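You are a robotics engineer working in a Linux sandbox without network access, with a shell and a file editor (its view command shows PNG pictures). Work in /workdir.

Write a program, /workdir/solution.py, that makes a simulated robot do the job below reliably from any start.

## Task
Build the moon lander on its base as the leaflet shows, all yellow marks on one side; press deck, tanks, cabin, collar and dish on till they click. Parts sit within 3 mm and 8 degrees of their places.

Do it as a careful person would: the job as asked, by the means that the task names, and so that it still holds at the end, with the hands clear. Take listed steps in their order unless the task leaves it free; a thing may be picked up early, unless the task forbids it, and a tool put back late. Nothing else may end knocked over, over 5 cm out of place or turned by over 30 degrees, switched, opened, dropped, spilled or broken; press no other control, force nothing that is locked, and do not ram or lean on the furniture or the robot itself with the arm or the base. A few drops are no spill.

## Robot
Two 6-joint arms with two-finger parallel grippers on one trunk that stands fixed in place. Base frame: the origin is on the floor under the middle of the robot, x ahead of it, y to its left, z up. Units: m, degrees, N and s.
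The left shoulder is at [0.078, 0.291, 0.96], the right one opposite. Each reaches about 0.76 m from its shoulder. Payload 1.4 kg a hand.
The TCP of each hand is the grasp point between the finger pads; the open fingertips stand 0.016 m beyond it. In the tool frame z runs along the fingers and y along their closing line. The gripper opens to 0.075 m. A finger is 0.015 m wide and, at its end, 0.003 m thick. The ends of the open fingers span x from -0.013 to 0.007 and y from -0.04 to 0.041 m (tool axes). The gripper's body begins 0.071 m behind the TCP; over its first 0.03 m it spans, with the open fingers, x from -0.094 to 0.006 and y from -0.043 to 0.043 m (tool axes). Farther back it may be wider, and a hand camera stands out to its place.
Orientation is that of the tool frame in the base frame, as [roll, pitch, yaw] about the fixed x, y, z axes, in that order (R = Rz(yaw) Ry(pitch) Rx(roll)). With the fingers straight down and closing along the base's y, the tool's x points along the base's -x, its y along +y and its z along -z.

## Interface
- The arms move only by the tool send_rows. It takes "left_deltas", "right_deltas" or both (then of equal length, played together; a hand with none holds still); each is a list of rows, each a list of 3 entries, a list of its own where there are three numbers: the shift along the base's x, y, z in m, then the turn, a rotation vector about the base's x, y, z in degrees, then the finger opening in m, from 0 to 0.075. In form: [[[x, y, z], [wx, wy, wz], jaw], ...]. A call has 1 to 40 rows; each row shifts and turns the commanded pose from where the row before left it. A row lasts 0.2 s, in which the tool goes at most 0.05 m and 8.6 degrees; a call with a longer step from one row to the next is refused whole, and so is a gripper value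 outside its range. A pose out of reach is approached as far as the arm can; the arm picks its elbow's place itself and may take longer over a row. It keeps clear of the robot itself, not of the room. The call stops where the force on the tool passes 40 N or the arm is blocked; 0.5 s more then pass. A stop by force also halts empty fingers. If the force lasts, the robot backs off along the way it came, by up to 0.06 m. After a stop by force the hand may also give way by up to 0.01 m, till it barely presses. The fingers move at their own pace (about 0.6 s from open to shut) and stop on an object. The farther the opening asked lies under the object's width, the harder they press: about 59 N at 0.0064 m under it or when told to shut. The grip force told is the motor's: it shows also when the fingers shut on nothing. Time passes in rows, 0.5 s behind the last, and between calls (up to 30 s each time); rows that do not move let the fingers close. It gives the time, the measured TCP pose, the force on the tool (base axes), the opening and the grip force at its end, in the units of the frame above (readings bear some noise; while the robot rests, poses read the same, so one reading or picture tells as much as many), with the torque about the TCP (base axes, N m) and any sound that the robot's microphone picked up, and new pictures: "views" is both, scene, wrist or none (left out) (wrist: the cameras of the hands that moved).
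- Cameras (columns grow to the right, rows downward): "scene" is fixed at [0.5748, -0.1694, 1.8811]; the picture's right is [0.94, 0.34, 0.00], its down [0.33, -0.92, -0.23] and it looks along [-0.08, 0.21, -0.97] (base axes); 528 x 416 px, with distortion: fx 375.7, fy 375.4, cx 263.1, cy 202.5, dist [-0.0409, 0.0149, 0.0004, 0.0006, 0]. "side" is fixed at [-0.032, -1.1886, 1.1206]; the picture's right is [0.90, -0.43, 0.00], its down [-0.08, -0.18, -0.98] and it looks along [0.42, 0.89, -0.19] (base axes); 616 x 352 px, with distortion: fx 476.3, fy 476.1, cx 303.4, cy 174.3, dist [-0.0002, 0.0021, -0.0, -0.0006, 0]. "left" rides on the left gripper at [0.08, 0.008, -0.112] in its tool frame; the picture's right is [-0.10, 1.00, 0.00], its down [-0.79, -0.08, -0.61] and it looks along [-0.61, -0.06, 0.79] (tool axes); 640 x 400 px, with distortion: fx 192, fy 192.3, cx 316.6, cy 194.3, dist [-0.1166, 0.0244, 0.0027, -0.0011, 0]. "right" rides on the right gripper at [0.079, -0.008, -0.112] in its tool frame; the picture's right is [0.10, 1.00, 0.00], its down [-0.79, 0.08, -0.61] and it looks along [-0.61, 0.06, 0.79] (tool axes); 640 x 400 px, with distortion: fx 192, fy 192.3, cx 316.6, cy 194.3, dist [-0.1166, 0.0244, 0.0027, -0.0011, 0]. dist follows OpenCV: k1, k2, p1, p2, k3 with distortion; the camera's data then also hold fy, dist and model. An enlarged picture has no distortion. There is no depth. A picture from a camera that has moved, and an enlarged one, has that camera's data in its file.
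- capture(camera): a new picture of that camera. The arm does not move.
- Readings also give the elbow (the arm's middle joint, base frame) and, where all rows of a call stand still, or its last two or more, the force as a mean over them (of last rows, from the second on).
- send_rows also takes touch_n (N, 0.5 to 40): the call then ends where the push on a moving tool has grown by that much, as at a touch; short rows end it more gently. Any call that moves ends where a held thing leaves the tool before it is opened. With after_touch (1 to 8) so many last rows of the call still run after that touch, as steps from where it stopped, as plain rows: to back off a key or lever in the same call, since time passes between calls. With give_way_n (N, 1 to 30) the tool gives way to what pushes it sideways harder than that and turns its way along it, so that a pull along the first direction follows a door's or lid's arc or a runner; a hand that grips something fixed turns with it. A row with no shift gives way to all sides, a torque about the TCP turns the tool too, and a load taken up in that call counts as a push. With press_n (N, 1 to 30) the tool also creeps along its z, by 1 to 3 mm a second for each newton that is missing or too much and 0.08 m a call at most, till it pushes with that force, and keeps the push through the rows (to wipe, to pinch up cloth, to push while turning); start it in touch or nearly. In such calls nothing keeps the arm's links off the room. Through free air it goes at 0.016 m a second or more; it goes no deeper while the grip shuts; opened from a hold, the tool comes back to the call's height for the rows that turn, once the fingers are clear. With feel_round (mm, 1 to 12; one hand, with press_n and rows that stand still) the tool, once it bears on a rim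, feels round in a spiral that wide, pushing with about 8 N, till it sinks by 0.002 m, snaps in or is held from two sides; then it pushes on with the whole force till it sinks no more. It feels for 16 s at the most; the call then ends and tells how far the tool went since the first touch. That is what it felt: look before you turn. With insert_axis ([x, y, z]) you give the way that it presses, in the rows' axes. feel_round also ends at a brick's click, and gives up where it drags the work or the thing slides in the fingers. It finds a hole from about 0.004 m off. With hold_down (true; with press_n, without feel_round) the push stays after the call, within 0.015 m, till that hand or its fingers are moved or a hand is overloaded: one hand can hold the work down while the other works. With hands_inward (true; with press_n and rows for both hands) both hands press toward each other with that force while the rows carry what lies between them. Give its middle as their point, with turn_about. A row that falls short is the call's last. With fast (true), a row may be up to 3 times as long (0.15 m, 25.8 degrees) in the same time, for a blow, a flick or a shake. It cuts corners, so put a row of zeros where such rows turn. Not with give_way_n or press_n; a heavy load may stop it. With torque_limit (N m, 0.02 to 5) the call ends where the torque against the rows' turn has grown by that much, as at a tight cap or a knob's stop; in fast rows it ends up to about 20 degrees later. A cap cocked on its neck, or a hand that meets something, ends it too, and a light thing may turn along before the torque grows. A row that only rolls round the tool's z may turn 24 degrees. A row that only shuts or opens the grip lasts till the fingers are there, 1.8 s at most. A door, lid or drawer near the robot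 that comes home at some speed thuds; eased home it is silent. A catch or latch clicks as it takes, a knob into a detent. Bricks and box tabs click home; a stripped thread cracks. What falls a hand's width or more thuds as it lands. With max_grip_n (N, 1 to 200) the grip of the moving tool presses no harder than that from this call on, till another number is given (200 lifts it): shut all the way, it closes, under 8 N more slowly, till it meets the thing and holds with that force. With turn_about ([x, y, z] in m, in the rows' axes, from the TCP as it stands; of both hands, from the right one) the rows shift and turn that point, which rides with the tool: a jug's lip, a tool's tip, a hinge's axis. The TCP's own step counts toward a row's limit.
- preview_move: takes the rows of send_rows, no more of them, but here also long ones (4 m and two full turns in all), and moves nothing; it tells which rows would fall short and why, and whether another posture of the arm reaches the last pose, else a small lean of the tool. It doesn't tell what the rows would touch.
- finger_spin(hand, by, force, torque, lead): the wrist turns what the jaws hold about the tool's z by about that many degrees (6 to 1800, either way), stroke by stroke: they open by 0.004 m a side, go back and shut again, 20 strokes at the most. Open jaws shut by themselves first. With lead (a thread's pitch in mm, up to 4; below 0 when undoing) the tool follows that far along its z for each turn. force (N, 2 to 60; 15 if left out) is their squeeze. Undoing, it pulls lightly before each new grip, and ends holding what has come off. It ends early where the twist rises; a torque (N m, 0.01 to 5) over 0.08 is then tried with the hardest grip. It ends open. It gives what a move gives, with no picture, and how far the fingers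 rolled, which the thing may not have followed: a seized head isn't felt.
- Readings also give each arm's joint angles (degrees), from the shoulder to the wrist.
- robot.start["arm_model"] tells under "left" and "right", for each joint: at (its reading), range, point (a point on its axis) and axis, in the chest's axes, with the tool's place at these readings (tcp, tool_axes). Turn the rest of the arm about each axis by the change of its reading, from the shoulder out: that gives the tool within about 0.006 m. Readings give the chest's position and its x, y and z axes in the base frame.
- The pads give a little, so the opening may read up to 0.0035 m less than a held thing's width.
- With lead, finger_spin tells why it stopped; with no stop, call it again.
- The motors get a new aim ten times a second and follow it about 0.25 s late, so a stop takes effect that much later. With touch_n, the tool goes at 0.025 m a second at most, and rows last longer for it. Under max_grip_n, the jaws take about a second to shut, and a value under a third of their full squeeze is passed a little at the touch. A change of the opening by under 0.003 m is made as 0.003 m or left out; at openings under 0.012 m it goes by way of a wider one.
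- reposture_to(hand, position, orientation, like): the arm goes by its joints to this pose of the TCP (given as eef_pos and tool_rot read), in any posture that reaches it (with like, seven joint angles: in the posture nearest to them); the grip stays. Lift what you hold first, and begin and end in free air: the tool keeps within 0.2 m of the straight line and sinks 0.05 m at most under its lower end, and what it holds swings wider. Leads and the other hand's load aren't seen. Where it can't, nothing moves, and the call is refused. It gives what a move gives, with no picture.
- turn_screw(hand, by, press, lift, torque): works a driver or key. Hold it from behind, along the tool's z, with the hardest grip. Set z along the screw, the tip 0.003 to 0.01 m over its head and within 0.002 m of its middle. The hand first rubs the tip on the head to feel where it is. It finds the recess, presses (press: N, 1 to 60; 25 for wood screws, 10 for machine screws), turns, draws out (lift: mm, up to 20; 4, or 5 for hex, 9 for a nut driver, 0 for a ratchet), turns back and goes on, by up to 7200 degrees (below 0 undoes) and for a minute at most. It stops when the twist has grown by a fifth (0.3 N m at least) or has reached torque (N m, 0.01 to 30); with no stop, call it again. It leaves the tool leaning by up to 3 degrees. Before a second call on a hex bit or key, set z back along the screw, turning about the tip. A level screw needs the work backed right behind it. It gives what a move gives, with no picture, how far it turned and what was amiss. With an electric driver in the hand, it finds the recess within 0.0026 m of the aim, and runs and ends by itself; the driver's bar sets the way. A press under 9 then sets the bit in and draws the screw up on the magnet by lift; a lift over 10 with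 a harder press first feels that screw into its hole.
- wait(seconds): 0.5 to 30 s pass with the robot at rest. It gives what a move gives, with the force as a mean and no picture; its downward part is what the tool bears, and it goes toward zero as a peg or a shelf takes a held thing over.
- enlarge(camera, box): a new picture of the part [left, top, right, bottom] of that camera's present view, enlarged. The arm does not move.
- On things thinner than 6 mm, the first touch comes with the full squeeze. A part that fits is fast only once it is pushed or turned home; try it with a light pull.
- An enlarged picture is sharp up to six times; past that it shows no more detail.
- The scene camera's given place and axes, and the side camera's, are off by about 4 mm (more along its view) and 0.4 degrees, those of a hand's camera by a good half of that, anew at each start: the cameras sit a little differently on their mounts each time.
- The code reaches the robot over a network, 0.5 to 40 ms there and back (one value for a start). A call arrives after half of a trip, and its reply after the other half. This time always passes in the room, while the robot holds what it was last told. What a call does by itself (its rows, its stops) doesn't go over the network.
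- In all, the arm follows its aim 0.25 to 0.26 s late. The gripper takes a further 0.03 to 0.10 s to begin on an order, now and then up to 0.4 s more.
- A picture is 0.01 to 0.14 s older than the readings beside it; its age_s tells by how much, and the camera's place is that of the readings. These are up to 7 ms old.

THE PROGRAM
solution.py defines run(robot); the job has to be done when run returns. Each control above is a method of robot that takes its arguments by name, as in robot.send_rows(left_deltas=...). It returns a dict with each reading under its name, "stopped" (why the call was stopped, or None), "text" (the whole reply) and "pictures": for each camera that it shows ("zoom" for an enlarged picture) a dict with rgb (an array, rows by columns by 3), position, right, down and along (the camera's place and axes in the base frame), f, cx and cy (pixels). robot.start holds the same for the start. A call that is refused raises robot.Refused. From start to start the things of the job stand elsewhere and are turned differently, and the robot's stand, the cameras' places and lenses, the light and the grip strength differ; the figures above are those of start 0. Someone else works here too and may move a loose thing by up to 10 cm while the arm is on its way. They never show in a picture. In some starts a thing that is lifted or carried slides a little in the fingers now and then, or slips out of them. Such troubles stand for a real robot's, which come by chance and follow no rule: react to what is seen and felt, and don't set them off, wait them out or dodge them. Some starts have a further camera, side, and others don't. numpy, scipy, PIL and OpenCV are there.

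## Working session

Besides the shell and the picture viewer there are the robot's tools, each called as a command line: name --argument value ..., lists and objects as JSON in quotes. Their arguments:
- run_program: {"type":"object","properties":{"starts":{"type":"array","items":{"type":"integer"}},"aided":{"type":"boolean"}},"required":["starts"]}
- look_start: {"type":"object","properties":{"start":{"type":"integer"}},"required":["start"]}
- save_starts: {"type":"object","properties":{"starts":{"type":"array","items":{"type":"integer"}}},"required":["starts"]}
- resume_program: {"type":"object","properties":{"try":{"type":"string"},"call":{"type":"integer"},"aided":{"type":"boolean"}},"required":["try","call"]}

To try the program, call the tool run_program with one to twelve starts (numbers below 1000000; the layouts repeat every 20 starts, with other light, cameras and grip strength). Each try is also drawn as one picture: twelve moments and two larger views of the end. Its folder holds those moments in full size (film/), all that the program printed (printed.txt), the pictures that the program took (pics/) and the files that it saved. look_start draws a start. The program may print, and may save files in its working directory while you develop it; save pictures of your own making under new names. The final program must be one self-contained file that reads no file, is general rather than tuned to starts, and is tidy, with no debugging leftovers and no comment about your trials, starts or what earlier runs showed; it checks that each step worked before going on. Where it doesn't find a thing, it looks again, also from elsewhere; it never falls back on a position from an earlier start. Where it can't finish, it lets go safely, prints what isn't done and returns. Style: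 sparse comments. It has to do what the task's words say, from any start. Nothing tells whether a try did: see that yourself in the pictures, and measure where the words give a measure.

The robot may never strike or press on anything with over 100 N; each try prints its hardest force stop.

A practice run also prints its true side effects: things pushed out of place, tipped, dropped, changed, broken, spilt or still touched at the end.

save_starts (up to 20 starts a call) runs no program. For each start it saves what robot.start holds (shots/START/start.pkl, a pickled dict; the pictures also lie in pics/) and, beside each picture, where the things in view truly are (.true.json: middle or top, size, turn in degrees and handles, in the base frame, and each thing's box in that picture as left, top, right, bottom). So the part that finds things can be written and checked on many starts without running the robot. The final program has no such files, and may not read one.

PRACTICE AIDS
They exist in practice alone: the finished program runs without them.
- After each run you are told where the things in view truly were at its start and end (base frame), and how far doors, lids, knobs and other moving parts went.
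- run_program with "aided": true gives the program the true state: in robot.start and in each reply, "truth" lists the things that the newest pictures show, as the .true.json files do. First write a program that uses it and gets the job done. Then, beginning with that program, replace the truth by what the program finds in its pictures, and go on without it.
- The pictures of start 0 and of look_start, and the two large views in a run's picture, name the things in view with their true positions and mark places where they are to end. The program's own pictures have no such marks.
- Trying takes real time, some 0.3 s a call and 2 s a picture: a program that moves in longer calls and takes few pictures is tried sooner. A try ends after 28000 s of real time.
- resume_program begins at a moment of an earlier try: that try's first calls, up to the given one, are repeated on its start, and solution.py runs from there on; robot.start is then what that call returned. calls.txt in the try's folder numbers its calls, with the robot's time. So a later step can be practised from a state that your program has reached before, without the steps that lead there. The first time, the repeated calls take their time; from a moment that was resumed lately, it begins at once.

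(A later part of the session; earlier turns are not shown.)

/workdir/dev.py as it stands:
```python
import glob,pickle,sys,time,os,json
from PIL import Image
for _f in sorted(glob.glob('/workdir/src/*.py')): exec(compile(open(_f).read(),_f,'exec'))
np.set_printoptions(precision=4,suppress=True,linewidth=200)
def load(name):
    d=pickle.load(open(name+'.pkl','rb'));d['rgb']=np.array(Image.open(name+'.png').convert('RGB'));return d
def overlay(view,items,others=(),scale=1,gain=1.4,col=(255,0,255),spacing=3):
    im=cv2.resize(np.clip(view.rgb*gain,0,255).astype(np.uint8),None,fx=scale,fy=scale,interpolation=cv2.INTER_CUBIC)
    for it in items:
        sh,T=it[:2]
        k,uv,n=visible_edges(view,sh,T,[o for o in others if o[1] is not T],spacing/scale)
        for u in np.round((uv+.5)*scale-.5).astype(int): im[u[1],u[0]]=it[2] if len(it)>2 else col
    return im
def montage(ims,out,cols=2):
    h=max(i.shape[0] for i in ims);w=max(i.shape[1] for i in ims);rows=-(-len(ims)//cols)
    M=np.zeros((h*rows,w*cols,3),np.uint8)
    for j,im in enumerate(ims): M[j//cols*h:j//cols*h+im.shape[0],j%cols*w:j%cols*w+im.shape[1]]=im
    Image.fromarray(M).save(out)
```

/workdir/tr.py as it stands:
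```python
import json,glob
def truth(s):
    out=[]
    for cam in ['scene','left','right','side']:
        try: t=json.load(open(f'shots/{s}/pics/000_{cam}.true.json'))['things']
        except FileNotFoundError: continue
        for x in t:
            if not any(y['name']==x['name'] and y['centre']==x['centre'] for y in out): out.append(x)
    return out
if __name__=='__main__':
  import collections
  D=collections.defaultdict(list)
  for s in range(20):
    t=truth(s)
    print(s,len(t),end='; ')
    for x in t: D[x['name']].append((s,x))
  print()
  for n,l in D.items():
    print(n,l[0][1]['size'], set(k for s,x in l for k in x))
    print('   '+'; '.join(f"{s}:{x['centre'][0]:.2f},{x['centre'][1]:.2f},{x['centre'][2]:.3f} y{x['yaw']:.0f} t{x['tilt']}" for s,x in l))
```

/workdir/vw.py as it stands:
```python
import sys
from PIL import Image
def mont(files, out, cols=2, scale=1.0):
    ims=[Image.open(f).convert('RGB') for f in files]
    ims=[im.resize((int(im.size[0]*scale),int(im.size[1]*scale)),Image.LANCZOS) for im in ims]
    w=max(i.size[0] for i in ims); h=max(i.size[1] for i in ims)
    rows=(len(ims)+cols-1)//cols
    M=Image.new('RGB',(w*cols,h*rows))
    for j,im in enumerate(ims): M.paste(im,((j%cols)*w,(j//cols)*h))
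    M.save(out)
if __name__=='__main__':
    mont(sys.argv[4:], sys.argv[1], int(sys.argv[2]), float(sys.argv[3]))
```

```bash
cd /workdir; python tr.py; cat c2.py; cat ba.py; cat e4.py; ls runs/006_start0 runs/005_start0 | head -150
```

```text
0 16; 1 16; 2 16; 3 16; 4 16; 5 16; 6 16; 7 16; 8 16; 9 16; 10 16; 11 16; 12 16; 13 16; 14 16; 15 16; 16 16; 17 16; 18 16; 19 16; 
engine bell [0.05, 0.05, 0.034] {'tilt', 'foot_top_z', 'box', 'size', 'yaw', 'name', 'centre'}
   0:0.40,0.20,0.766 y-93 t0; 1:0.35,0.05,0.766 y9 t0; 2:0.42,0.12,0.766 y92 t0; 3:0.43,0.06,0.766 y-177 t0; 4:0.51,0.28,0.766 y10 t0; 5:0.47,0.10,0.766 y-90 t0; 6:0.45,0.06,0.766 y53 t0; 7:0.51,0.17,0.766 y145 t0; 8:0.28,0.08,0.766 y78 t0; 9:0.41,0.10,0.766 y-90 t0; 10:0.39,0.14,0.766 y147 t0; 11:0.35,0.23,0.766 y-40 t0; 12:0.32,0.08,0.766 y21 t0; 13:0.37,-0.07,0.766 y-9 t0; 14:0.35,0.27,0.766 y29 t0; 15:0.28,0.03,0.766 y-157 t0; 16:0.45,0.07,0.766 y-158 t0; 17:0.32,0.14,0.766 y-90 t0; 18:0.42,0.09,0.766 y70 t0; 19:0.36,0.04,0.766 y-90 t0
landing leg [0.056, 0.02, 0.068] {'tilt', 'foot_top_z', 'box', 'size', 'yaw', 'name', 'centre'}
   0:0.41,-0.18,0.758 y109 t92; 0:0.60,-0.08,0.758 y4 t92; 0:0.57,-0.31,0.754 y19 t100; 0:0.57,-0.20,0.758 y-42 t92; 1:0.56,-0.25,0.758 y-144 t92; 1:0.58,-0.46,0.754 y174 t90; 1:0.41,-0.35,0.758 y31 t92; 1:0.35,-0.30,0.758 y-69 t92; 2:0.67,-0.15,0.783 y-180 t0; 2:0.65,-0.21,0.758 y-151 t92; 2:0.60,-0.31,0.758 y-84 t92; 2:0.46,-0.24,0.758 y72 t92; 3:0.46,-0.24,0.758 y101 t92; 3:0.64,-0.26,0.758 y177 t92; 3:0.57,-0.39,0.754 y-173 t90; 3:0.61,-0.35,0.758 y87 t92; 4:0.51,-0.11,0.758 y-107 t92; 4:0.67,-0.15,0.783 y-180 t0; 4:0.46,-0.08,0.758 y-127 t92; 4:0.58,-0.31,0.754 y19 t100; 5:0.48,-0.40,0.758 y-22 t92; 5:0.61,-0.27,0.758 y40 t92; 5:0.54,-0.23,0.758 y-124 t92; 5:0.62,-0.44,0.754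 y0 t99; 6:0.53,-0.48,0.758 y-87 t92; 6:0.61,-0.35,0.783 y-180 t0; 6:0.41,-0.36,0.758 y102 t92; 6:0.60,-0.46,0.758 y16 t92; 7:0.57,-0.36,0.758 y-131 t92; 7:0.67,-0.25,0.783 y-180 t0; 7:0.47,-0.25,0.758 y-69 t92; 7:0.65,-0.34,0.758 y11 t92; 8:0.51,-0.23,0.783 y-120 t3; 8:0.39,-0.26,0.758 y-79 t92; 8:0.52,-0.29,0.783 y-180 t0; 8:0.51,-0.38,0.754 y-122 t90; 9:0.60,-0.45,0.754 y-100 t90; 9:0.47,-0.46,0.754 y27 t100; 9:0.61,-0.24,0.758 y-152 t92; 9:0.61,-0.39,0.783 y-180 t0; 10:0.61,-0.20,0.783 y-180 t0; 10:0.41,-0.18,0.758 y-98 t92; 10:0.57,-0.26,0.758 y20 t92; 10:0.47,-0.41,0.754 y51 t100; 11:0.36,-0.24,0.758 y-163 t92; 11:0.44,-0.19,0.758 y116 t92; 11:0.56,-0.19,0.783 y180 t0; 11:0.56,-0.24,0.761 y-45 t63; 12:0.56,-0.30,0.783 y-180 t0; 12:0.54,-0.38,0.758 y52 t92; 12:0.44,-0.37,0.758 y27 t92; 12:0.56,-0.44,0.783 y-180 t0; 13:0.61,-0.25,0.783 y-180 t0; 13:0.58,-0.47,0.754 y45 t100; 13:0.44,-0.34,0.758 y-93 t92; 13:0.57,-0.31,0.758 y170 t92; 14:0.55,-0.18,0.760 y161 t81; 14:0.53,-0.21,0.758 y-24 t97; 14:0.59,-0.30,0.754 y-163 t90; 14:0.38,-0.30,0.754 y57 t98; 15:0.39,-0.33,0.758 y11 t92; 15:0.51,-0.24,0.758 y2 t92; 15:0.39,-0.40,0.758 y-134 t92; 15:0.52,-0.45,0.756 y116 t76; 16:0.67,-0.27,0.783 y-164 t0; 16:0.47,-0.29,0.758 y153 t92; 16:0.68,-0.42,0.750 y134 t85; 16:0.61,-0.34,0.758 y178 t92; 17:0.48,-0.33,0.758 y163 t92; 17:0.46,-0.26,0.758 y17 t92; 17:0.34,-0.21,0.758 y132 t92; 17:0.32,-0.29,0.758 y61 t92; 18:0.67,-0.25,0.783 y-180 t0; 18:0.67,-0.30,0.783 y-180 t0; 18:0.57,-0.41,0.758 y-49 t92; 18:0.67,-0.39,0.783 y-180 t0; 19:0.56,-0.30,0.783 y-180 t0; 19:0.56,-0.35,0.783 y-180 t0; 19:0.56,-0.39,0.783 y-180 t0; 19:0.56,-0.50,0.754 y-5 t100
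solar wing [0.088, 0.044, 0.014] {'tilt', 'foot_top_z', 'box', 'size', 'yaw', 'name', 'centre'}
   0:0.50,-0.08,0.756 y-11 t0; 0:0.39,0.04,0.756 y-84 t0; 1:0.44,-0.21,0.756 y-138 t0; 1:0.34,-0.23,0.756 y-112 t0; 2:0.53,-0.10,0.756 y-17 t0; 2:0.43,-0.04,0.756 y87 t0; 3:0.53,-0.17,0.756 y-99 t0; 3:0.43,-0.11,0.756 y179 t0; 4:0.42,-0.00,0.756 y-105 t0; 4:0.43,0.13,0.756 y145 t0; 5:0.43,-0.06,0.756 y110 t0; 5:0.46,-0.21,0.756 y-94 t0; 6:0.50,-0.28,0.756 y63 t0; 6:0.39,-0.25,0.756 y176 t0; 7:0.50,-0.15,0.756 y-179 t0; 7:0.43,-0.07,0.756 y-33 t0; 8:0.42,-0.17,0.756 y-80 t0; 8:0.29,-0.02,0.756 y122 t0; 9:0.39,-0.07,0.756 y-137 t0; 9:0.45,-0.21,0.756 y-12 t0; 10:0.56,-0.14,0.756 y-2 t0; 10:0.39,-0.04,0.756 y78 t0; 11:0.48,-0.09,0.756 y-90 t0; 11:0.40,-0.09,0.756 y-90 t0; 12:0.48,-0.29,0.756 y-90 t0; 12:0.32,-0.24,0.756 y70 t0; 13:0.53,-0.24,0.756 y-90 t0; 13:0.44,-0.19,0.756 y-11 t0; 14:0.48,-0.09,0.756 y-90 t0; 14:0.34,-0.10,0.756 y112 t0; 15:0.39,-0.20,0.756 y7 t0; 15:0.27,-0.13,0.756 y118 t0; 16:0.59,-0.18,0.756 y-97 t0; 16:0.47,-0.15,0.756 y23 t0; 17:0.27,0.02,0.756 y75 t0; 17:0.28,-0.10,0.756 y-129 t0; 18:0.42,-0.09,0.756 y-102 t0; 18:0.48,-0.20,0.756 y8 t0; 19:0.33,-0.28,0.756 y-103 t0; 19:0.47,-0.28,0.756 y-73 t0
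moon rover [0.034, 0.022, 0.018] {'tilt', 'foot_top_z', 'box', 'size', 'yaw', 'name', 'centre'}
   0:0.51,-0.27,0.758 y-28 t0; 1:0.35,-0.41,0.758 y-57 t0; 2:0.47,-0.31,0.758 y17 t0; 3:0.64,-0.31,0.758 y-12 t0; 4:0.47,-0.24,0.758 y53 t0; 5:0.46,-0.35,0.758 y-55 t0; 6:0.47,-0.49,0.758 y-134 t0; 7:0.55,-0.22,0.758 y164 t0; 8:0.31,-0.28,0.758 y-42 t0; 9:0.40,-0.29,0.758 y39 t0; 10:0.41,-0.30,0.758 y113 t0; 11:0.36,-0.17,0.758 y50 t0; 12:0.35,-0.39,0.758 y134 t0; 13:0.48,-0.33,0.758 y179 t0; 14:0.41,-0.10,0.758 y-34 t0; 15:0.44,-0.46,0.755 y-27 t26; 16:0.52,-0.38,0.758 y-57 t0; 17:0.44,-0.20,0.758 y119 t0; 18:0.57,-0.26,0.758 y-120 t0; 19:0.43,-0.40,0.758 y-163 t0
descent deck [0.124, 0.124, 0.051] {'tilt', 'foot_top_z', 'box', 'size', 'yaw', 'name', 'centre'}
   0:0.62,0.28,0.774 y-4 t0; 1:0.54,0.14,0.774 y-90 t0; 2:0.64,0.24,0.774 y-90 t0; 3:0.65,0.18,0.774 y-2 t0; 4:0.65,0.31,0.774 y12 t0; 5:0.64,0.14,0.774 y-90 t0; 6:0.58,0.10,0.774 y-90 t0; 7:0.66,0.21,0.774 y-12 t0; 8:0.48,0.20,0.774 y-90 t0; 9:0.59,0.17,0.774 y-62 t0; 10:0.58,0.20,0.774 y-90 t0; 11:0.54,0.29,0.774 y-90 t0; 12:0.54,0.10,0.774 y-90 t0; 13:0.61,0.14,0.774 y23 t0; 14:0.54,0.29,0.774 y-90 t0; 15:0.48,0.14,0.774 y-90 t0; 16:0.67,0.22,0.774 y-7 t0; 17:0.48,0.20,0.774 y-90 t0; 18:0.64,0.14,0.774 y-90 t0; 19:0.54,0.10,0.774 y-90 t0
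orange lander tank [0.026, 0.026, 0.028] {'tilt', 'foot_top_z', 'box', 'size', 'yaw', 'name', 'centre'}
   0:0.70,0.47,0.753 y-83 t90; 0:0.39,0.28,0.763 y44 t0; 1:0.49,0.39,0.754 y39 t0; 1:0.32,0.21,0.763 y-66 t0; 2:0.61,0.42,0.763 y8 t0; 2:0.52,0.26,0.763 y1 t0; 3:0.56,0.29,0.763 y29 t0; 3:0.52,0.19,0.763 y-178 t0; 4:0.38,0.47,0.753 y88 t90; 4:0.39,0.30,0.753 y90 t90; 5:0.67,0.29,0.763 y121 t0; 5:0.54,0.20,0.763 y47 t0; 6:0.42,0.34,0.754 y11 t0; 6:0.34,0.07,0.752 y-98 t95; 7:0.65,0.44,0.754 y-158 t0; 7:0.43,0.18,0.763 y-105 t0; 8:0.40,0.38,0.763 y-49 t0; 8:0.32,0.26,0.763 y124 t0; 9:0.54,0.38,0.754 y-156 t0; 9:0.46,0.16,0.763 y-81 t0; 10:0.46,0.40,0.763 y123 t0; 10:0.47,0.23,0.763 y-90 t0; 11:0.44,0.44,0.763 y51 t0; 11:0.42,0.34,0.763 y-90 t0; 12:0.63,0.22,0.763 y168 t0; 12:0.33,0.15,0.763 y-171 t0; 13:0.58,0.33,0.763 y87 t0; 13:0.47,0.18,0.763 y-90 t0; 14:0.40,0.45,0.763 y-59 t0; 14:0.43,0.29,0.763 y94 t0; 15:0.35,0.36,0.753 y0 t90; 15:0.34,0.14,0.763 y-4 t0; 16:0.49,0.39,0.763 y25 t0; 16:0.47,0.25,0.763 y-84 t0; 17:0.47,0.47,0.754 y114 t0; 17:0.31,0.26,0.763 y26 t0; 18:0.54,0.32,0.763 y-139 t0; 18:0.73,0.22,0.763 y161 t0; 19:0.63,0.22,0.763 y105 t0; 19:0.29,0.09,0.752 y89 t95
white lander tank [0.026, 0.026, 0.028] {'tilt', 'foot_top_z', 'box', 'size', 'yaw', 'name', 'centre'}
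   0:0.41,0.47,0.763 y117 t0; 0:0.41,0.38,0.763 y52 t0; 1:0.56,0.27,0.763 y-86 t0; 1:0.41,0.21,0.763 y-176 t0; 2:0.41,0.44,0.763 y107 t0; 2:0.41,0.27,0.763 y100 t0; 3:0.53,0.34,0.763 y32 t0; 3:0.43,0.21,0.763 y-179 t0; 4:0.48,0.60,0.754 y80 t0; 4:0.51,0.35,0.763 y175 t0; 5:0.47,0.45,0.754 y-161 t0; 5:0.44,0.15,0.763 y151 t0; 6:0.36,0.25,0.763 y-28 t0; 6:0.33,0.00,0.752 y93 t95; 7:0.39,0.34,0.753 y82 t90; 7:0.46,0.27,0.763 y-77 t0; 8:0.35,0.45,0.754 y3 t0; 8:0.29,0.22,0.763 y167 t0; 9:0.46,0.41,0.754 y76 t0; 9:0.39,0.22,0.763 y136 t0; 10:0.39,0.43,0.754 y-112 t0; 10:0.40,0.22,0.763 y-102 t0; 11:0.37,0.38,0.763 y-13 t0; 11:0.38,0.31,0.763 y-62 t0; 12:0.46,0.37,0.754 y150 t0; 12:0.42,0.08,0.763 y135 t0; 13:0.49,0.27,0.763 y57 t0; 13:0.38,0.15,0.763 y94 t0; 14:0.47,0.46,0.763 y-110 t0; 14:0.35,0.35,0.763 y-171 t0; 15:0.35,0.29,0.763 y-135 t0; 15:0.27,0.15,0.763 y129 t0; 16:0.48,0.48,0.754 y48 t0; 16:0.53,0.18,0.763 y72 t0; 17:0.37,0.33,0.763 y4 t0; 17:0.32,0.21,0.763 y3 t0; 18:0.66,0.44,0.754 y-171 t0; 18:0.41,0.16,0.763 y91 t0; 19:0.32,0.25,0.763 y-169 t0; 19:0.41,0.13,0.763 y13 t0
crew cabin [0.112, 0.054, 0.047] {'tilt', 'foot_top_z', 'box', 'size', 'yaw', 'name', 'centre'}
   0:0.54,0.46,0.772 y-169 t0; 1:0.58,0.38,0.770 y-105 t7; 2:0.47,0.36,0.772 y-155 t0; 3:0.62,0.42,0.768 y-162 t11; 4:0.67,0.51,0.772 y53 t10; 5:0.60,0.39,0.763 y-153 t0; 6:0.59,0.23,0.772 y-33 t0; 7:0.55,0.50,0.763 y175 t0; 8:0.59,0.45,0.763 y-5 t0; 9:0.68,0.32,0.772 y-176 t0; 10:0.57,0.41,0.771 y-137 t11; 11:0.65,0.46,0.769 y103 t13; 12:0.51,0.28,0.772 y103 t0; 13:0.52,0.41,0.763 y-172 t0; 14:0.56,0.48,0.772 y-55 t0; 15:0.46,0.30,0.772 y27 t0; 16:0.74,0.37,0.772 y52 t12; 17:0.51,0.39,0.772 y24 t0; 18:0.59,0.26,0.772 y-176 t0; 19:0.39,0.36,0.763 y-140 t0
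docking collar [0.028, 0.028, 0.021] {'tilt', 'foot_top_z', 'box', 'size', 'yaw', 'name', 'centre'}
   0:0.44,-0.29,0.759 y121 t0; 1:0.48,-0.46,0.756 y68 t33; 2:0.54,-0.22,0.759 y-129 t0; 3:0.51,-0.30,0.759 y-1 t0; 4:0.56,-0.22,0.759 y7 t0; 5:0.60,-0.34,0.759 y125 t0; 6:0.49,-0.41,0.759 y174 t0; 7:0.65,-0.29,0.759 y168 t0; 8:0.32,-0.36,0.759 y15 t0; 9:0.51,-0.31,0.759 y-104 t0; 10:0.59,-0.39,0.759 y-112 t0; 11:0.49,-0.31,0.756 y-34 t30; 12:0.37,-0.49,0.759 y-164 t0; 13:0.40,-0.30,0.759 y-18 t0; 14:0.46,-0.19,0.759 y-162 t0; 15:0.44,-0.40,0.759 y161 t0; 16:0.57,-0.27,0.759 y167 t0; 17:0.36,-0.41,0.756 y150 t27; 18:0.45,-0.40,0.759 y-79 t0; 19:0.38,-0.42,0.759 y89 t0
dish antenna [0.038, 0.038, 0.025] {'tilt', 'foot_top_z', 'box', 'size', 'yaw', 'name', 'centre'}
   0:0.50,-0.20,0.761 y28 t0; 1:0.52,-0.30,0.761 y4 t0; 2:0.55,-0.34,0.761 y120 t0; 3:0.46,-0.37,0.761 y14 t0; 4:0.49,-0.32,0.755 y-157 t61; 5:0.58,-0.40,0.761 y-90 t0; 6:0.41,-0.47,0.761 y166 t0; 7:0.47,-0.38,0.761 y-128 t0; 8:0.39,-0.40,0.761 y-141 t0; 9:0.41,-0.42,0.761 y-24 t0; 10:0.52,-0.27,0.761 y86 t0; 11:0.43,-0.26,0.761 y175 t0; 12:0.50,-0.47,0.761 y-152 t0; 13:0.50,-0.44,0.761 y-46 t0; 14:0.47,-0.28,0.761 y-32 t0; 15:0.33,-0.33,0.761 y-152 t0; 16:0.46,-0.42,0.755 y-4 t61; 17:0.49,-0.43,0.755 y-159 t61; 18:0.51,-0.35,0.761 y-128 t0; 19:0.46,-0.47,0.761 y44 t0
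from ba import *
import ba
from tr import truth
hand=m_hand(.075)
P={k:dict(globals()['P_'+k]) for k in 'mat base rack bell tank collar dish rover leg wing deck cabin'.split()}
sh={k:getattr(ba,'m_'+k)(P[k]).finish() for k in P}
flat=spread(3,3)[:,[0,1,5]];rnd=spread(3,3)[:,[0,1]];full=spread(3,3)
objs={};cams={};views=[];croot={};meta={}
KIND={'engine bell':'bell','landing leg':'leg','solar wing':'wing','moon rover':'rover','descent deck':'deck','orange lander tank':'tank','white lander tank':'tank','crew cabin':'cabin','docking collar':'collar','dish antenna':'dish'}
for s,c,off in ((0,(0.52,0.10),0),(19,(0.47,-0.075),10)):
    R=f'runs/006_start{s}/';off=np.array([0,off,0]);mine=[]
    def V(n):
        d=load(R+n);d['position']=d['position']+off
        for h in HANDS: d['read'][h+'_eef_pos']=d['read'][h+'_eef_pos']+off
        return d,View(d)
    Tm=frame(p=np.array([*c,.749])+off);vs=[V(f'sc{i}')[1] for i in range(10)]
    Tm=fit([Sight(v,sh['mat']) for v in vs],Tm,spread(10,.5)[:,[0,1,5]]).T;print(Tm[:3,3])
    W={f'mat{s}':('mat',Tm,np.zeros((6,0))),f'base{s}':('base',Tm@frame(p=[.03,0,0]),flat),f'rack{s}':('rack',Tm@frame(p=[.115,-.27,0]),flat)}
    objs.update(W);O=[(sh[k],T,-2e-5) for k,T,_ in W.values()]
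    cams[f'sc{s}']=fit([Sight(v,sh[k],[],T) for v in vs for k,T,_ in W.values()],vs[0].given,spread(4,.4)).T;croot[f'sc{s}']=full
    mine+=[(f'sc{s}',v,list(W),lambda v:[]) for v in vs]
    if s==0:
        vs=[View(load(f'runs/004_start0/sd{i}')) for i in range(9,16)]
        cams['sd']=fit([Sight(v,sh[k],[],T) for v in vs for k,T,_ in W.values()],vs[0].given,spread(4,.4)).T;croot['sd']=full
        mine+=[('sd',v,list(W),lambda v:[]) for v in vs]
    for f in sorted(glob.glob(R+'*_w.png')):
        n=os.path.basename(f)[:-6];d,v=V(n+'_w');z=V(n)[1];h,Tt=tool(d);M=inv(v.given)@Tt
        S=[Sight(v,sh[k],[o for o in O if o[0] is not sh[k]]+[(hand,Tt,.008)],T) for k,T,_ in W.values()]
        X=fit(S,v.given,spread(8,3)).T;n=f'{n}_{s}';cams[n]=X;croot[n]=full;meta[n]=(s,h,d['read'],v.given,off,d['cmd'][h])
        mine+=[(n,u,list(W),lambda v,M=M:[(hand,v.T@M,0.003)]) for u in (v,z)]
    for c_,v,_,_ in mine: v.T=cams[c_]
    corr=None
    for j,t in enumerate(truth(s)):
        k=KIND[t['name']]
        if t['tilt']>5 and k!='leg' and not(s==19 and k=='tank'): continue
        Rm=turn(EZ,t['yaw']+(90 if k in('deck','cabin') else 0))@turn(EX,t['tilt'])
        T=frame(Rm,np.array(t['centre'])+off-Rm@sh[k].centre)
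        if t['tilt']==0: T[2,3]=.803 if k=='leg' else .749 if t['foot_top_z'][0]>.745 else .74
        if corr is not None: T=shifted(T,corr)
        vs=[v for c_,v,_,_ in mine if not v.dist.any() and v.inside(v.pixels(T[:3,3]),20)]
        if not vs: continue
        root=full if t['tilt'] or k=='leg' else rnd if k in('bell','tank','collar','dish') else flat
        f=fit([Sight(v,sh[k]) for v in vs],T,root*(2 if corr is None else 1) if not(k=='tank' and t['tilt']) else spread(3,25))
        if corr is None: corr=f.T[:3,3]-T[:3,3]
        o=f'{k}{s}_{j}';print(o,len(vs),round(f.score,2),np.round(between(T,f.T)[:3]*1e3,1),end='; ')
        if f.score<.35: continue
        objs[o]=(k,f.T,root)
        for c_,v,names,_ in mine:
            if v in vs: names.append(o)
    views+=mine
B=BA(cams,croot,views,objs,P)
import io,contextlib
for r in (5,4,4,3,3,2.5,2,2,2):
    with contextlib.redirect_stdout(io.StringIO()) as o: B.step(r)
print(o.getvalue());B.report()
pickle.dump((B.cams,B.objs,B.P,meta),open('ba1.pkl','wb'))
B.shapes()
O=[(B.sh[k],T,-2e-5) for k,T,_ in B.objs.values()]
pick=lambda n:[v for c,v,_,_ in views if c==n][1]
for out,l in (('a',['leg1_0','rleg1_19','dish1_0','wing1_0','bell1_0','ltank1_19','cabin1_19','deck1_19','post1_19']),):
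    montage([overlay(pick(n),[o[:2] for o in O if o[0] is not B.sh['mat']],O,spacing=2,gain=1.8,col=(255,255,0)) for n in l],f'v/{out}.png',3)
for s in (0,19):
  for o in ('base','rack'): print(o,(inv(B.objs[f'mat{s}'][1])@B.objs[f'{o}{s}'][1])[:2,[0,3]].ravel())
from dev import *
exec(open('models_dev.py').read())
def seg(s): return [np.concatenate(v) for v in list(zip(*s.lines))[:2]]
class BA:
    """cams: name->T ; views: list (camname, View, [objnames], extra occluders fn); objs: name->(kind,T,root)"""
    def __init__(s,cams,camroot,views,objs,P,fixed={}):
        s.cams,s.camroot,s.views,s.objs,s.P,s.fixed=cams,camroot,views,objs,P,fixed
        s.P0={k:dict(v) for k,v in P.items()};s.dc=np.zeros(4)
    def shapes(s):
        s.sh={k:globals()['m_'+k](p).finish() for k,p in s.P.items()}
    def step(s,reach,dims=True,sig=1.0,pix=False):
        s.shapes();idx={};n=0
        for c in s.cams: idx[c]=np.arange(n,n+s.camroot[c].shape[1]);n+=len(idx[c])
        for o,(k,T,root) in s.objs.items(): idx['o'+o]=np.arange(n,n+root.shape[1]);n+=root.shape[1]
        D={};keys={}
        for k,p in s.P.items():
            keys[k]=[x for x in p if x not in s.fixed.get(k,())] if dims and s.fixed.get(k)!='all' else []
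            idx['k'+k]=np.arange(n,n+len(keys[k]));n+=len(keys[k]);a,b,kk,part=s.sh[k].dev;D[k]=[]
            for x in keys[k]:
                a2,b2=seg(globals()['m_'+k]({**p,x:p[x]+1e-3}));D[k].append((a2[kk]+(b2-a2)[kk]*part[:,None]-s.sh[k].points)/1e-3)
            D[k]=np.array(D[k]).reshape(len(keys[k]),len(kk),3)
        idx['pix']=np.arange(n,n+4);n+=4
        H=np.eye(n);g=np.zeros(n);stat={}
        for k in s.P: 
            i=idx['k'+k];H[i,i]=1/sig**2;g[i]=[(s.P[k][x]-s.P0[k][x])/sig**2 for x in keys[k]]
        for c,v,names,extra in s.views:
            v.T=s.cams[c]
            for o in names:
                k,T,root=s.objs[o]
                oth=[(s.sh[k2],T2,-2e-5) for o2,(k2,T2,_) in s.objs.items() if o2!=o]+extra(v)
                m=match_edges(v,s.sh[k],T,reach,oth,3)
                if len(m.index)<5: continue
                r,Jo,Jc=m.residual(T,v.T);w=m.weight*soft(r,0.6*reach)*(0.2 if v.dist.any() else 1)
                Jd=np.einsum('dnc,nc->nd',D[k][:,m.index]@T[:3,:3].T,Jo[:,:3])
                Jp=np.zeros((len(r),4));j=0 if v.dist.any() else 2
                if pix: Jp[:,j:j+2]=m.planes[:,:2]
                J=np.c_[Jc@s.camroot[c],Jo@root,Jd,Jp];i=np.r_[idx[c],idx['o'+o],idx['k'+k],idx['pix']]
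                H[np.ix_(i,i)]+=(J.T*w)@J;g[i]+=(J.T*w)@r
                st=stat.setdefault(k,np.zeros(3));st+=[(w*r*r).sum(),w.sum(),m.expected]
        d=-np.linalg.solve(H,g);s.sd=np.sqrt(np.diag(np.linalg.inv(H)));s.idx=idx;s.keys=keys
        for c in s.cams: s.cams[c]=nudged(s.cams[c],s.camroot[c]@d[idx[c]])
        for o,(k,T,root) in s.objs.items(): s.objs[o]=(k,nudged(T,root@d[idx['o'+o]]),root)
        for k in s.P:
            for x,dx in zip(keys[k],d[idx['k'+k]]): s.P[k][x]+=float(dx)
        dp=d[idx['pix']];s.dc+=dp
        for c,v,_,_ in s.views: v.c=v.c+(dp[:2] if v.dist.any() else dp[2:])
        print(reach,' '.join(f'{k}:{np.sqrt(a/b):.2f}' for k,(a,b,c) in stat.items()),s.dc)
    def report(s):
        for k in s.P:
            if s.keys[k]: print(k,', '.join(f"{x}={s.P[k][x]:.2f}"+('?' if sd>0.15 else '') for x,sd in zip(s.keys[k],s.sd[s.idx['k'+k]])))
def tool(d):
    h=min(HANDS,key=lambda h:norm(np.array(d['read'][h+'_eef_pos'])-d['position']))
    return h,frame(Rotation.from_euler('xyz',d['read'][h+'_tool_rot'],degrees=True).as_matrix(),d['read'][h+'_eef_pos'])
import sys; sys.path.insert(0,'/workdir')
from lib1 import *
out=open('out.txt','w')
def P_(*a): print(*a,file=out,flush=True)
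def view(x,h,P,yaw,name,k=5,zmin=0.85,pits=(0,10,20,30,40),loc=(0.035,0,0.05)):
    for pit in pits:
        R=ori(yaw,pit); 
        for extra in np.arange(0,0.15,0.01):
            l=np.array(loc)+extra*np.array([-0.27,0,0.96])
            p=np.array(P)-R@l
            cam=p+R@[0.08,0,-0.112]
            if p[2]>zmin and cam[2]>zmin-0.01: break
        q=ik(h,T_(R,p))
        if margin(q)>3: break
    else:
        P_('no view',name);return
    x.goq(h,q,hold=6)
    w=x.cap(h,name+'_w'); x.zoomat(h,w,P,k,name)
def run(robot):
    x=X(robot);P_(time.time())
    first=abs(robot.start['left_eef_pos'][1]-0.1607)<1e-3
    x.goq('left',np.array([-40,0,90,80,90,0.]))
    x.goq('right',np.array([-40,0,90,80,90,0.]),hold=4)
    sc=x.cap('scene','sc');i=0
    things={}
    for t in robot.start['truth']: things.setdefault(t['name'],[]).append(t)
    c=np.array([0.52,0.11]) if first else np.array([0.46,-0.075])
    for dy in (-0.36,-0.18,0,0.18,0.36):
        for dx in (-0.09,0.09):
            x.zoomat('scene',sc,[c[0]+dx,c[1]+dy,0.76],4.5,f'sc{i}');i+=1
    if first:
        sd=x.cap('side','sd')
        for n,(yaw,pit,roll) in enumerate([(-31,0,-10),(58,-10,0)]):
            x.goq('right',ik('right',T_(ori(yaw,pit,roll),[0.40,-0.45,0.93])),hold=6,jaw=0.04 if n else 0.075)
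            x.zoomat('side',sd,[0.41,-0.45,0.95],6,f'grip{n}');x.zoomat('side',sd,[0.41,-0.45,1.03],2.3,f'grip{n}b')
        x.jaw['right']=0.075
    def three(h,n,P,k,z,yaws):
        for m,(yaw,pits) in enumerate(zip(yaws,[(0,15,30,40),(38,45),(15,25,35,0)])):
            view(x,h,P,yaw,f'{n}{m}',k=k,zmin=z if m!=1 else z-0.03,pits=pits)
    def near(n,p): return min((t['centre'] for t in things[n]),key=lambda c:np.hypot(c[0]-p[0],c[1]-p[1]))
    b=np.r_[c+[0.03,0],0.79]
    if first:
        for n,P in [('leg',(0.406,-0.183,0.758)),('collar',(0.444,-0.288,0.759)),('rover',(0.508,-0.267,0.758)),('dish',(0.503,-0.203,0.761)),('wing',(0.502,-0.077,0.756))]:
            three('right',n,P,4 if n in('leg','wing') else 6,0.83,(-50,0,80))
        x.goq('right',np.array([-40,0,90,80,90,0.]))
        for n,P,k in [('bell',(0.404,0.196,0.766),5),('tank',(0.393,0.283,0.763),6),('cabin',(0.541,0.458,0.772),3.5),('deck',(0.62,0.285,0.774),3),('post',b,4)]:
            three('left',n,P,k,0.86,(-70,-10,50))
    else:
        three('right','rleg',(0.56,-0.35,0.79),3,0.87,(-60,0,70))
        three('right','post',b,4,0.87,(-20,30,100))
        three('right','peg',b+[-0.077,0,-0.025],6,0.86,(-30,30,100))
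        x.goq('right',np.array([-40,0,90,80,90,0.]))
        three('left','ltank',(0.29,0.09,0.752),6,0.82,(-100,-40,30))
        three('left','deck',near('descent deck',(0,0)),3,0.87,(-90,-20,50))
        three('left','cabin',near('crew cabin',(0,0)),3.5,0.85,(-70,0,80))
    pickle.dump(x.log,open('log.pkl','wb'));P_(time.time())
runs/005_start0:
calls.txt
film
film.png
log.pkl
out.txt
own0.0.pkl
own0.0.png
own0.014.pkl
own0.014.png
own0.014_w.pkl
own0.014_w.png
own0.025.pkl
own0.025.png
own0.025_w.pkl
own0.025_w.png
own0.05.pkl
own0.05.png
own0.05_w.pkl
own0.05_w.png
own0.075.pkl
own0.075.png
own0.075_w.pkl
own0.075_w.png
own0.0_w.pkl
own0.0_w.png
pics
printed.txt
solution.py

runs/006_start0:
bell0.pkl
bell0.png
bell0_w.pkl
bell0_w.png
bell1.pkl
bell1.png
bell1_w.pkl
bell1_w.png
bell2.pkl
bell2.png
bell2_w.pkl
bell2_w.png
cabin0.pkl
cabin0.png
cabin0_w.pkl
cabin0_w.png
cabin1.pkl
cabin1.png
cabin1_w.pkl
cabin1_w.png
cabin2.pkl
cabin2.png
cabin2_w.pkl
cabin2_w.png
calls.txt
collar0.pkl
collar0.png
collar0_w.pkl
collar0_w.png
collar1.pkl
collar1.png
collar1_w.pkl
collar1_w.png
collar2.pkl
collar2.png
collar2_w.pkl
collar2_w.png
deck1.pkl
deck1.png
deck1_w.pkl
deck1_w.png
deck2.pkl
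deck2.png
deck2_w.pkl
deck2_w.png
dish0.pkl
dish0.png
dish0_w.pkl
dish0_w.png
dish1.pkl
dish1.png
dish1_w.pkl
dish1_w.png
dish2.pkl
dish2.png
dish2_w.pkl
dish2_w.png
film
film.png
grip0.pkl
grip0.png
grip0b.pkl
grip0b.png
grip1.pkl
grip1.png
grip1b.pkl
grip1b.png
leg0.pkl
leg0.png
leg0_w.pkl
leg0_w.png
leg1.pkl
leg1.png
leg1_w.pkl
leg1_w.png
leg2.pkl
leg2.png
leg2_w.pkl
leg2_w.png
log.pkl
out.txt
pics
post0.pkl
post0.png
post0_w.pkl
post0_w.png
post1.pkl
post1.png
post1_w.pkl
post1_w.png
post2.pkl
post2.png
post2_w.pkl
post2_w.png
printed.txt
rover0.pkl
rover0.png
rover0_w.pkl
rover0_w.png
rover1.pkl
rover1.png
rover1_w.pkl
rover1_w.png
rover2.pkl
rover2.png
rover2_w.pkl
rover2_w.png
sc.pkl
sc.png
sc0.pkl
sc0.png
sc1.pkl
sc1.png
sc2.pkl
sc2.png
sc3.pkl
sc3.png
sc4.pkl
sc4.png
```

View /workdir/start0/pics/000_scene.png

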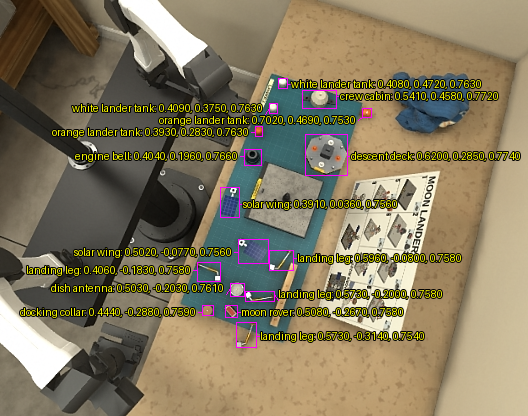

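View /workdir/start0/pics/000_left.png

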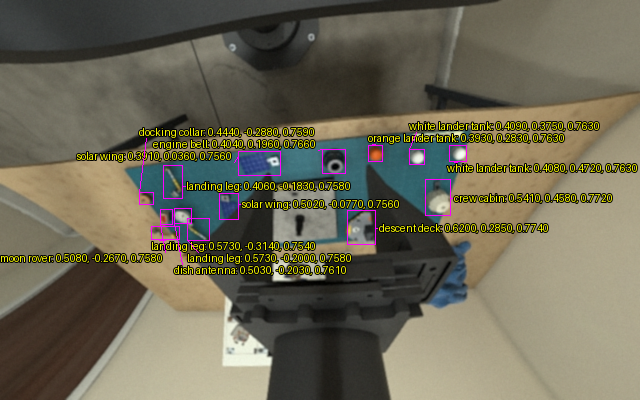

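```bash
cd /workdir; ls v runs/002_start0 runs/003_start0 | head -80; python vw.py v/m.png 3 0.8 runs/006_start0/leg1.png runs/006_start0/leg1_w.png runs/006_start0/post1.png runs/006_start0/deck1.png runs/006_start0/cabin0.png runs/006_start0/wing1.png runs/005_start0/own0.025.png runs/005_start0/own0.025_w.png runs/006_start0/grip0b.png
```

```text
runs/002_start0:
base.png
calls.txt
deck.png
film
film.png
leaf.png
leaf1.png
leaf2.png
leafs.png
legs.png
pics
printed.txt
sideall.png
solution.py
tanks.png

runs/003_start0:
a0.pkl
a0.png
a1.pkl
a1.png
a2.pkl
a2.png
calls.txt
film
film.png
pics
printed.txt
s1.pkl
s1.png
s2.pkl
s2.png
solution.py

v:
a.png
b.png
m0.png
m12.png
m16.png
m4.png
m8.png
```

View /workdir/v/m.png

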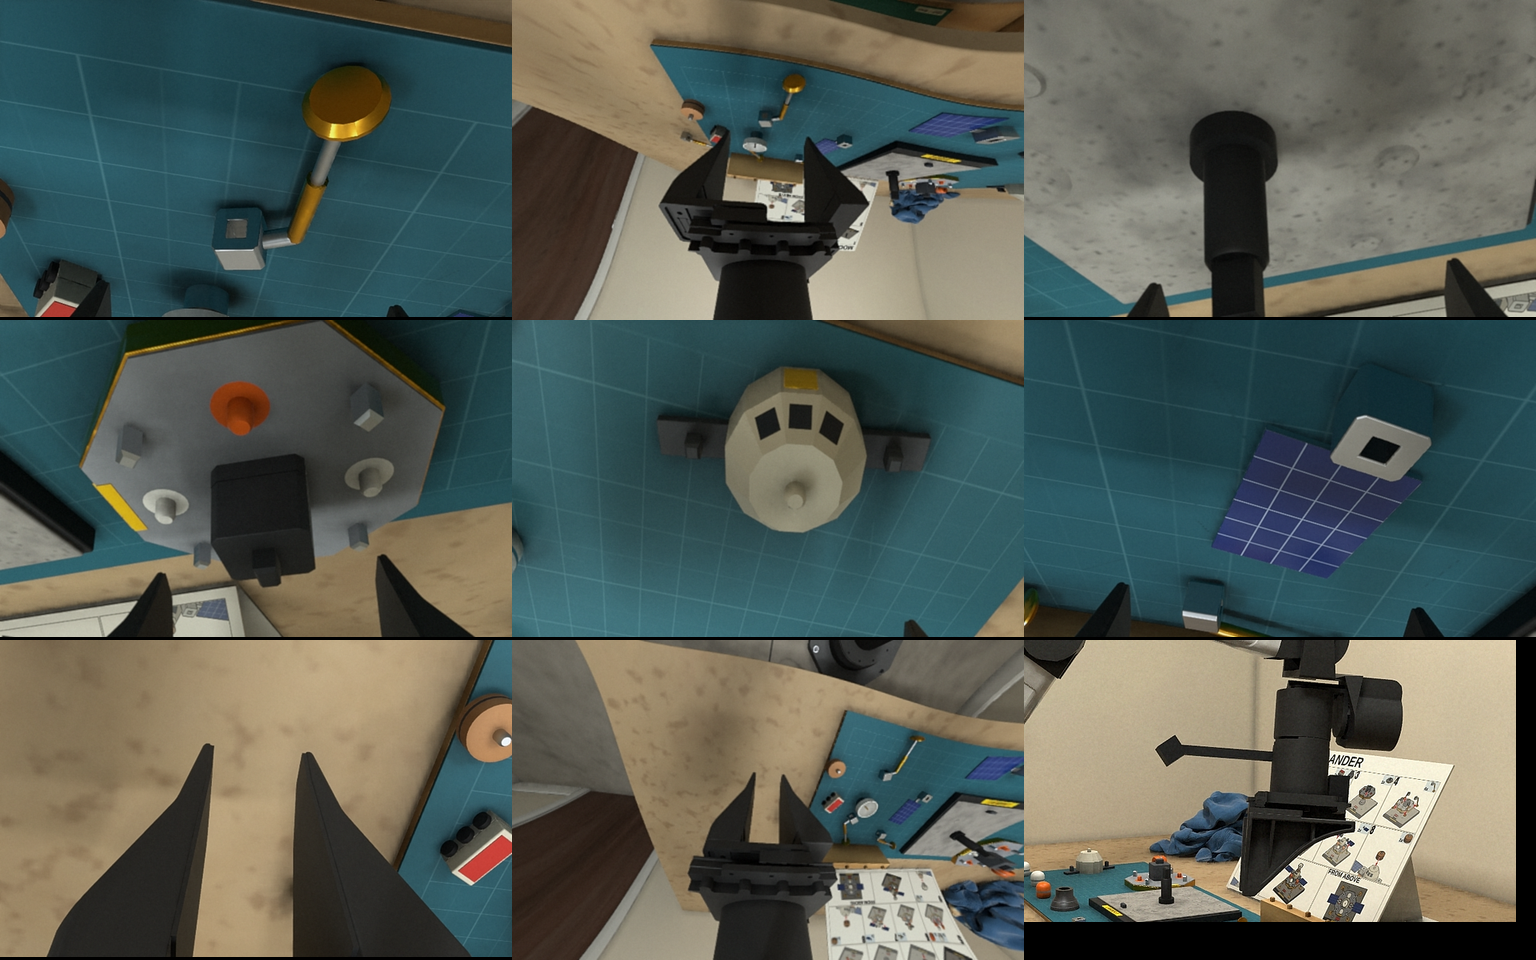

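View /workdir/runs/002_start0/leafs.png

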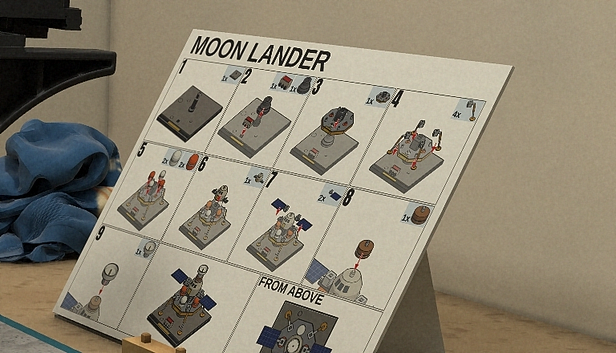

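```bash
cd /workdir; cat runs/006_start0/calls.txt | head -20; cat runs/006_start0/printed.txt | head; ls runs/006_start0/film; cat shots/0/pics/000_scene.true.json | head -c 1500
```

```text
1 2.6 s send_rows
2 5.1 s send_rows
3 5.2 s capture
4 5.3 s enlarge
5 5.5 s enlarge
6 5.6 s enlarge
7 5.8 s enlarge
8 5.9 s enlarge
9 6.0 s enlarge
10 6.2 s enlarge
11 6.3 s enlarge
12 6.5 s enlarge
13 6.6 s enlarge
14 6.8 s capture
15 9.8 s send_rows
16 9.9 s enlarge
17 10.0 s enlarge
18 14.3 s send_rows
19 14.3 s enlarge
20 14.4 s enlarge
00_0s.png
01_5s.png
02_19s.png
03_33s.png
04_47s.png
05_60s.png
06_74s.png
07_92s.png
08_106s.png
09_123s.png
10_140s.png
11_148s.png
{"time_s": 0.0, "things": [{"name": "engine bell", "centre": [0.404, 0.196, 0.766], "size": [0.05, 0.05, 0.034], "yaw": -93.0, "tilt": 0, "foot_top_z": [0.749, 0.783], "box": [244, 149, 261, 165]}, {"name": "landing leg", "centre": [0.406, -0.183, 0.758], "size": [0.056, 0.02, 0.068], "yaw": 109.0, "tilt": 92, "foot_top_z": [0.747, 0.769], "box": [197, 262, 220, 281]}, {"name": "landing leg", "centre": [0.596, -0.08, 0.758], "size": [0.056, 0.02, 0.068], "yaw": 4.0, "tilt": 92, "foot_top_z": [0.747, 0.769], "box": [269, 250, 293, 270]}, {"name": "landing leg", "centre": [0.573, -0.314, 0.754], "size": [0.056, 0.02, 0.068], "yaw": 19.0, "tilt": 100, "foot_top_z": [0.738, 0.769], "box": [236, 322, 256, 347]}, {"name": "landing leg", "centre": [0.573, -0.2, 0.758], "size": [0.056, 0.02, 0.068], "yaw": -42.0, "tilt": 92, "foot_top_z": [0.747, 0.769], "box": [245, 291, 274, 301]}, {"name": "solar wing", "centre": [0.502, -0.077, 0.756], "size": [0.088, 0.044, 0.014], "yaw": -11.0, "tilt": 0, "foot_top_z": [0.749, 0.763], "box": [238, 239, 268, 263]}, {"name": "solar wing", "centre": [0.391, 0.036, 0.756], "size": [0.088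, 0.044, 0.014], "yaw": -84.0, "tilt": 0, "foot_top_z": [0.749, 0.763], "box": [220, 187, 239, 217]}, {"name": "moon rover", "centre": [0.508, -0.267, 0.758], "size": [0.034, 0.022, 0.018], "yaw": -28.0, "tilt": 0, "foot_top_z": [0.749, 0.767], "box": [225, 305, 237, 317]}, {"name": "descent deck", "centre": [0.62, 0.285, 0.774], "size": [0.124, 0.124, 0.051], "yaw"
```

```bash
cd /workdir; python vw.py v/m.png 2 1.5 runs/002_start0/leaf1.png runs/002_start0/leaf2.png; ls runs/004_start0 | tr '\n' ' '
```

```text
bell0.pkl bell0.png bell0_w.pkl bell0_w.png bell1.pkl bell1.png bell1_w.pkl bell1_w.png bell2.pkl bell2.png bell2_w.pkl bell2_w.png cabin0.pkl cabin0.png cabin0_w.pkl cabin0_w.png cabin1.pkl cabin1.png cabin1_w.pkl cabin1_w.png cabin2.pkl cabin2.png cabin2_w.pkl cabin2_w.png calls.txt collar0.pkl collar0.png collar0_w.pkl collar0_w.png collar1.pkl collar1.png collar1_w.pkl collar1_w.png collar2.pkl collar2.png collar2_w.pkl collar2_w.png deck0.pkl deck0.png deck0_w.pkl deck0_w.png deck1.pkl deck1.png deck1_w.pkl deck1_w.png deck2.pkl deck2.png deck2_w.pkl deck2_w.png dish0.pkl dish0.png dish0_w.pkl dish0_w.png dish1.pkl dish1.png dish1_w.pkl dish1_w.png dish2.pkl dish2.png dish2_w.pkl dish2_w.png film film.png leaf0.pkl leaf0.png leaf1.pkl leaf1.png leaf2.pkl leaf2.png leaf3.pkl leaf3.png leaf_w.pkl leaf_w.png leg0.pkl leg0.png leg0_w.pkl leg0_w.png leg1.pkl leg1.png leg1_w.pkl leg1_w.png leg2.pkl leg2.png leg2_w.pkl leg2_w.png log.pkl ltank.pkl ltank.png ltank_w.pkl ltank_w.png peg0.pkl peg0.png peg0_w.pkl peg0_w.png peg1.pkl peg1.png peg1_w.pkl peg1_w.png peg2.pkl peg2.png peg2_w.pkl peg2_w.png pics post0.pkl post0.png post0_w.pkl post0_w.png post1.pkl post1.png post1_w.pkl post1_w.png post2.pkl post2.png post2_w.pkl post2_w.png printed.txt rack.pkl rack.png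 rack_w.pkl rack_w.png rover0.pkl rover0.png rover0_w.pkl rover0_w.png rover1.pkl rover1.png rover1_w.pkl rover1_w.png rover2.pkl rover2.png rover2_w.pkl rover2_w.png sc.pkl sc.png sc0.pkl sc0.png sc1.pkl sc1.png sc2.pkl sc2.png sc3.pkl sc3.png sc4.pkl sc4.png sc5.pkl sc5.png sc6.pkl sc6.png sc7.pkl sc7.png sc8.pkl sc8.png sd.pkl sd.png sd10.pkl sd10.png sd11.pkl sd11.png sd12.pkl sd12.png sd13.pkl sd13.png sd14.pkl sd14.png sd15.pkl sd15.png sd9.pkl sd9.png solution.py tank0.pkl tank0.png tank0_w.pkl tank0_w.png tank1.pkl tank1.png tank1_w.pkl tank1_w.png tank2.pkl tank2.png tank2_w.pkl tank2_w.png wing0.pkl wing0.png wing0_w.pkl wing0_w.png wing1.pkl wing1.png wing1_w.pkl wing1_w.png wing2.pkl wing2.png wing2_w.pkl wing2_w.png 
```

View /workdir/v/m.png

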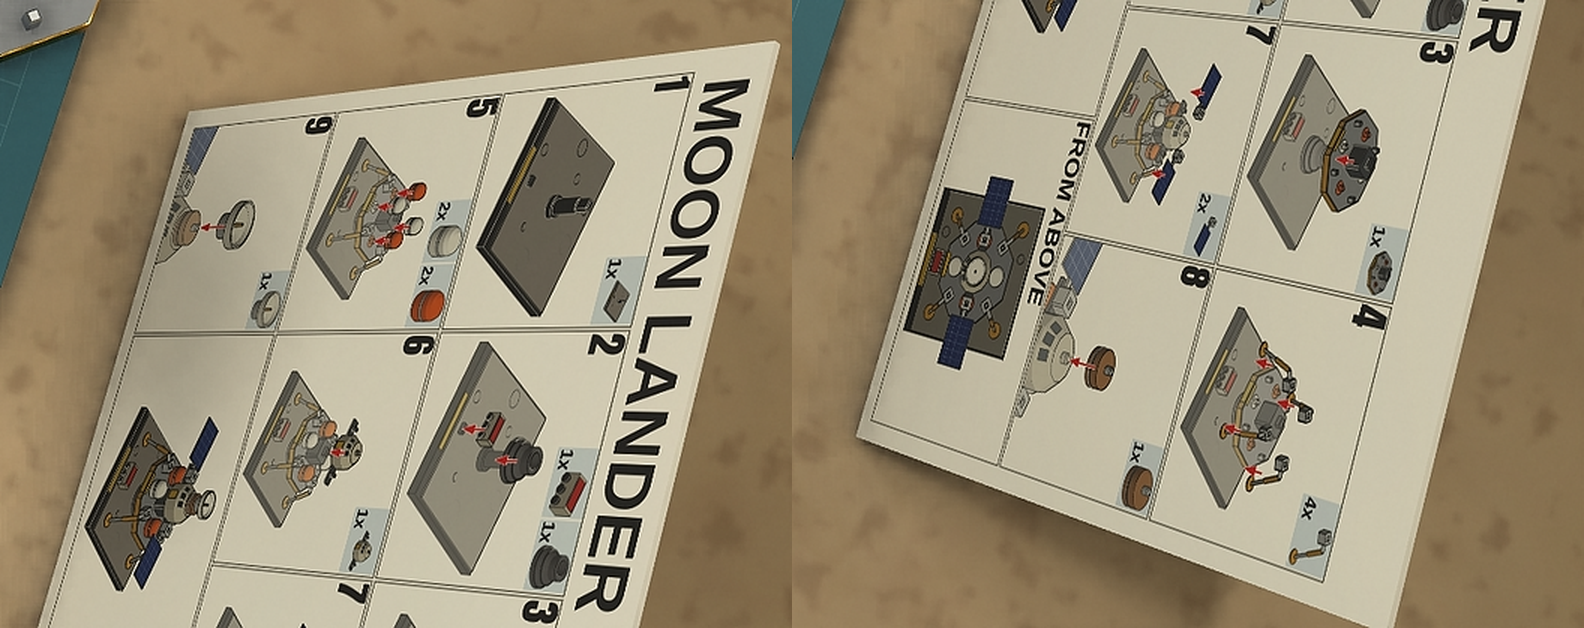

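```bash
cd /workdir; python -c "
from dev import *
ims=[]
for f in ['runs/005_start0/own0.075','runs/005_start0/own0.014','runs/006_start0/grip0','runs/006_start0/grip1','runs/006_start0/grip1b','runs/006_start0/rover1']:
    a=np.array(Image.open(f+'.png').convert('RGB'))/255.
    ims.append(cv2.resize((a**0.5*255).astype(np.uint8),None,fx=1.2,fy=1.2,interpolation=cv2.INTER_CUBIC))
montage(ims,'v/m.png',2)
"
```

```text
(no output)
```

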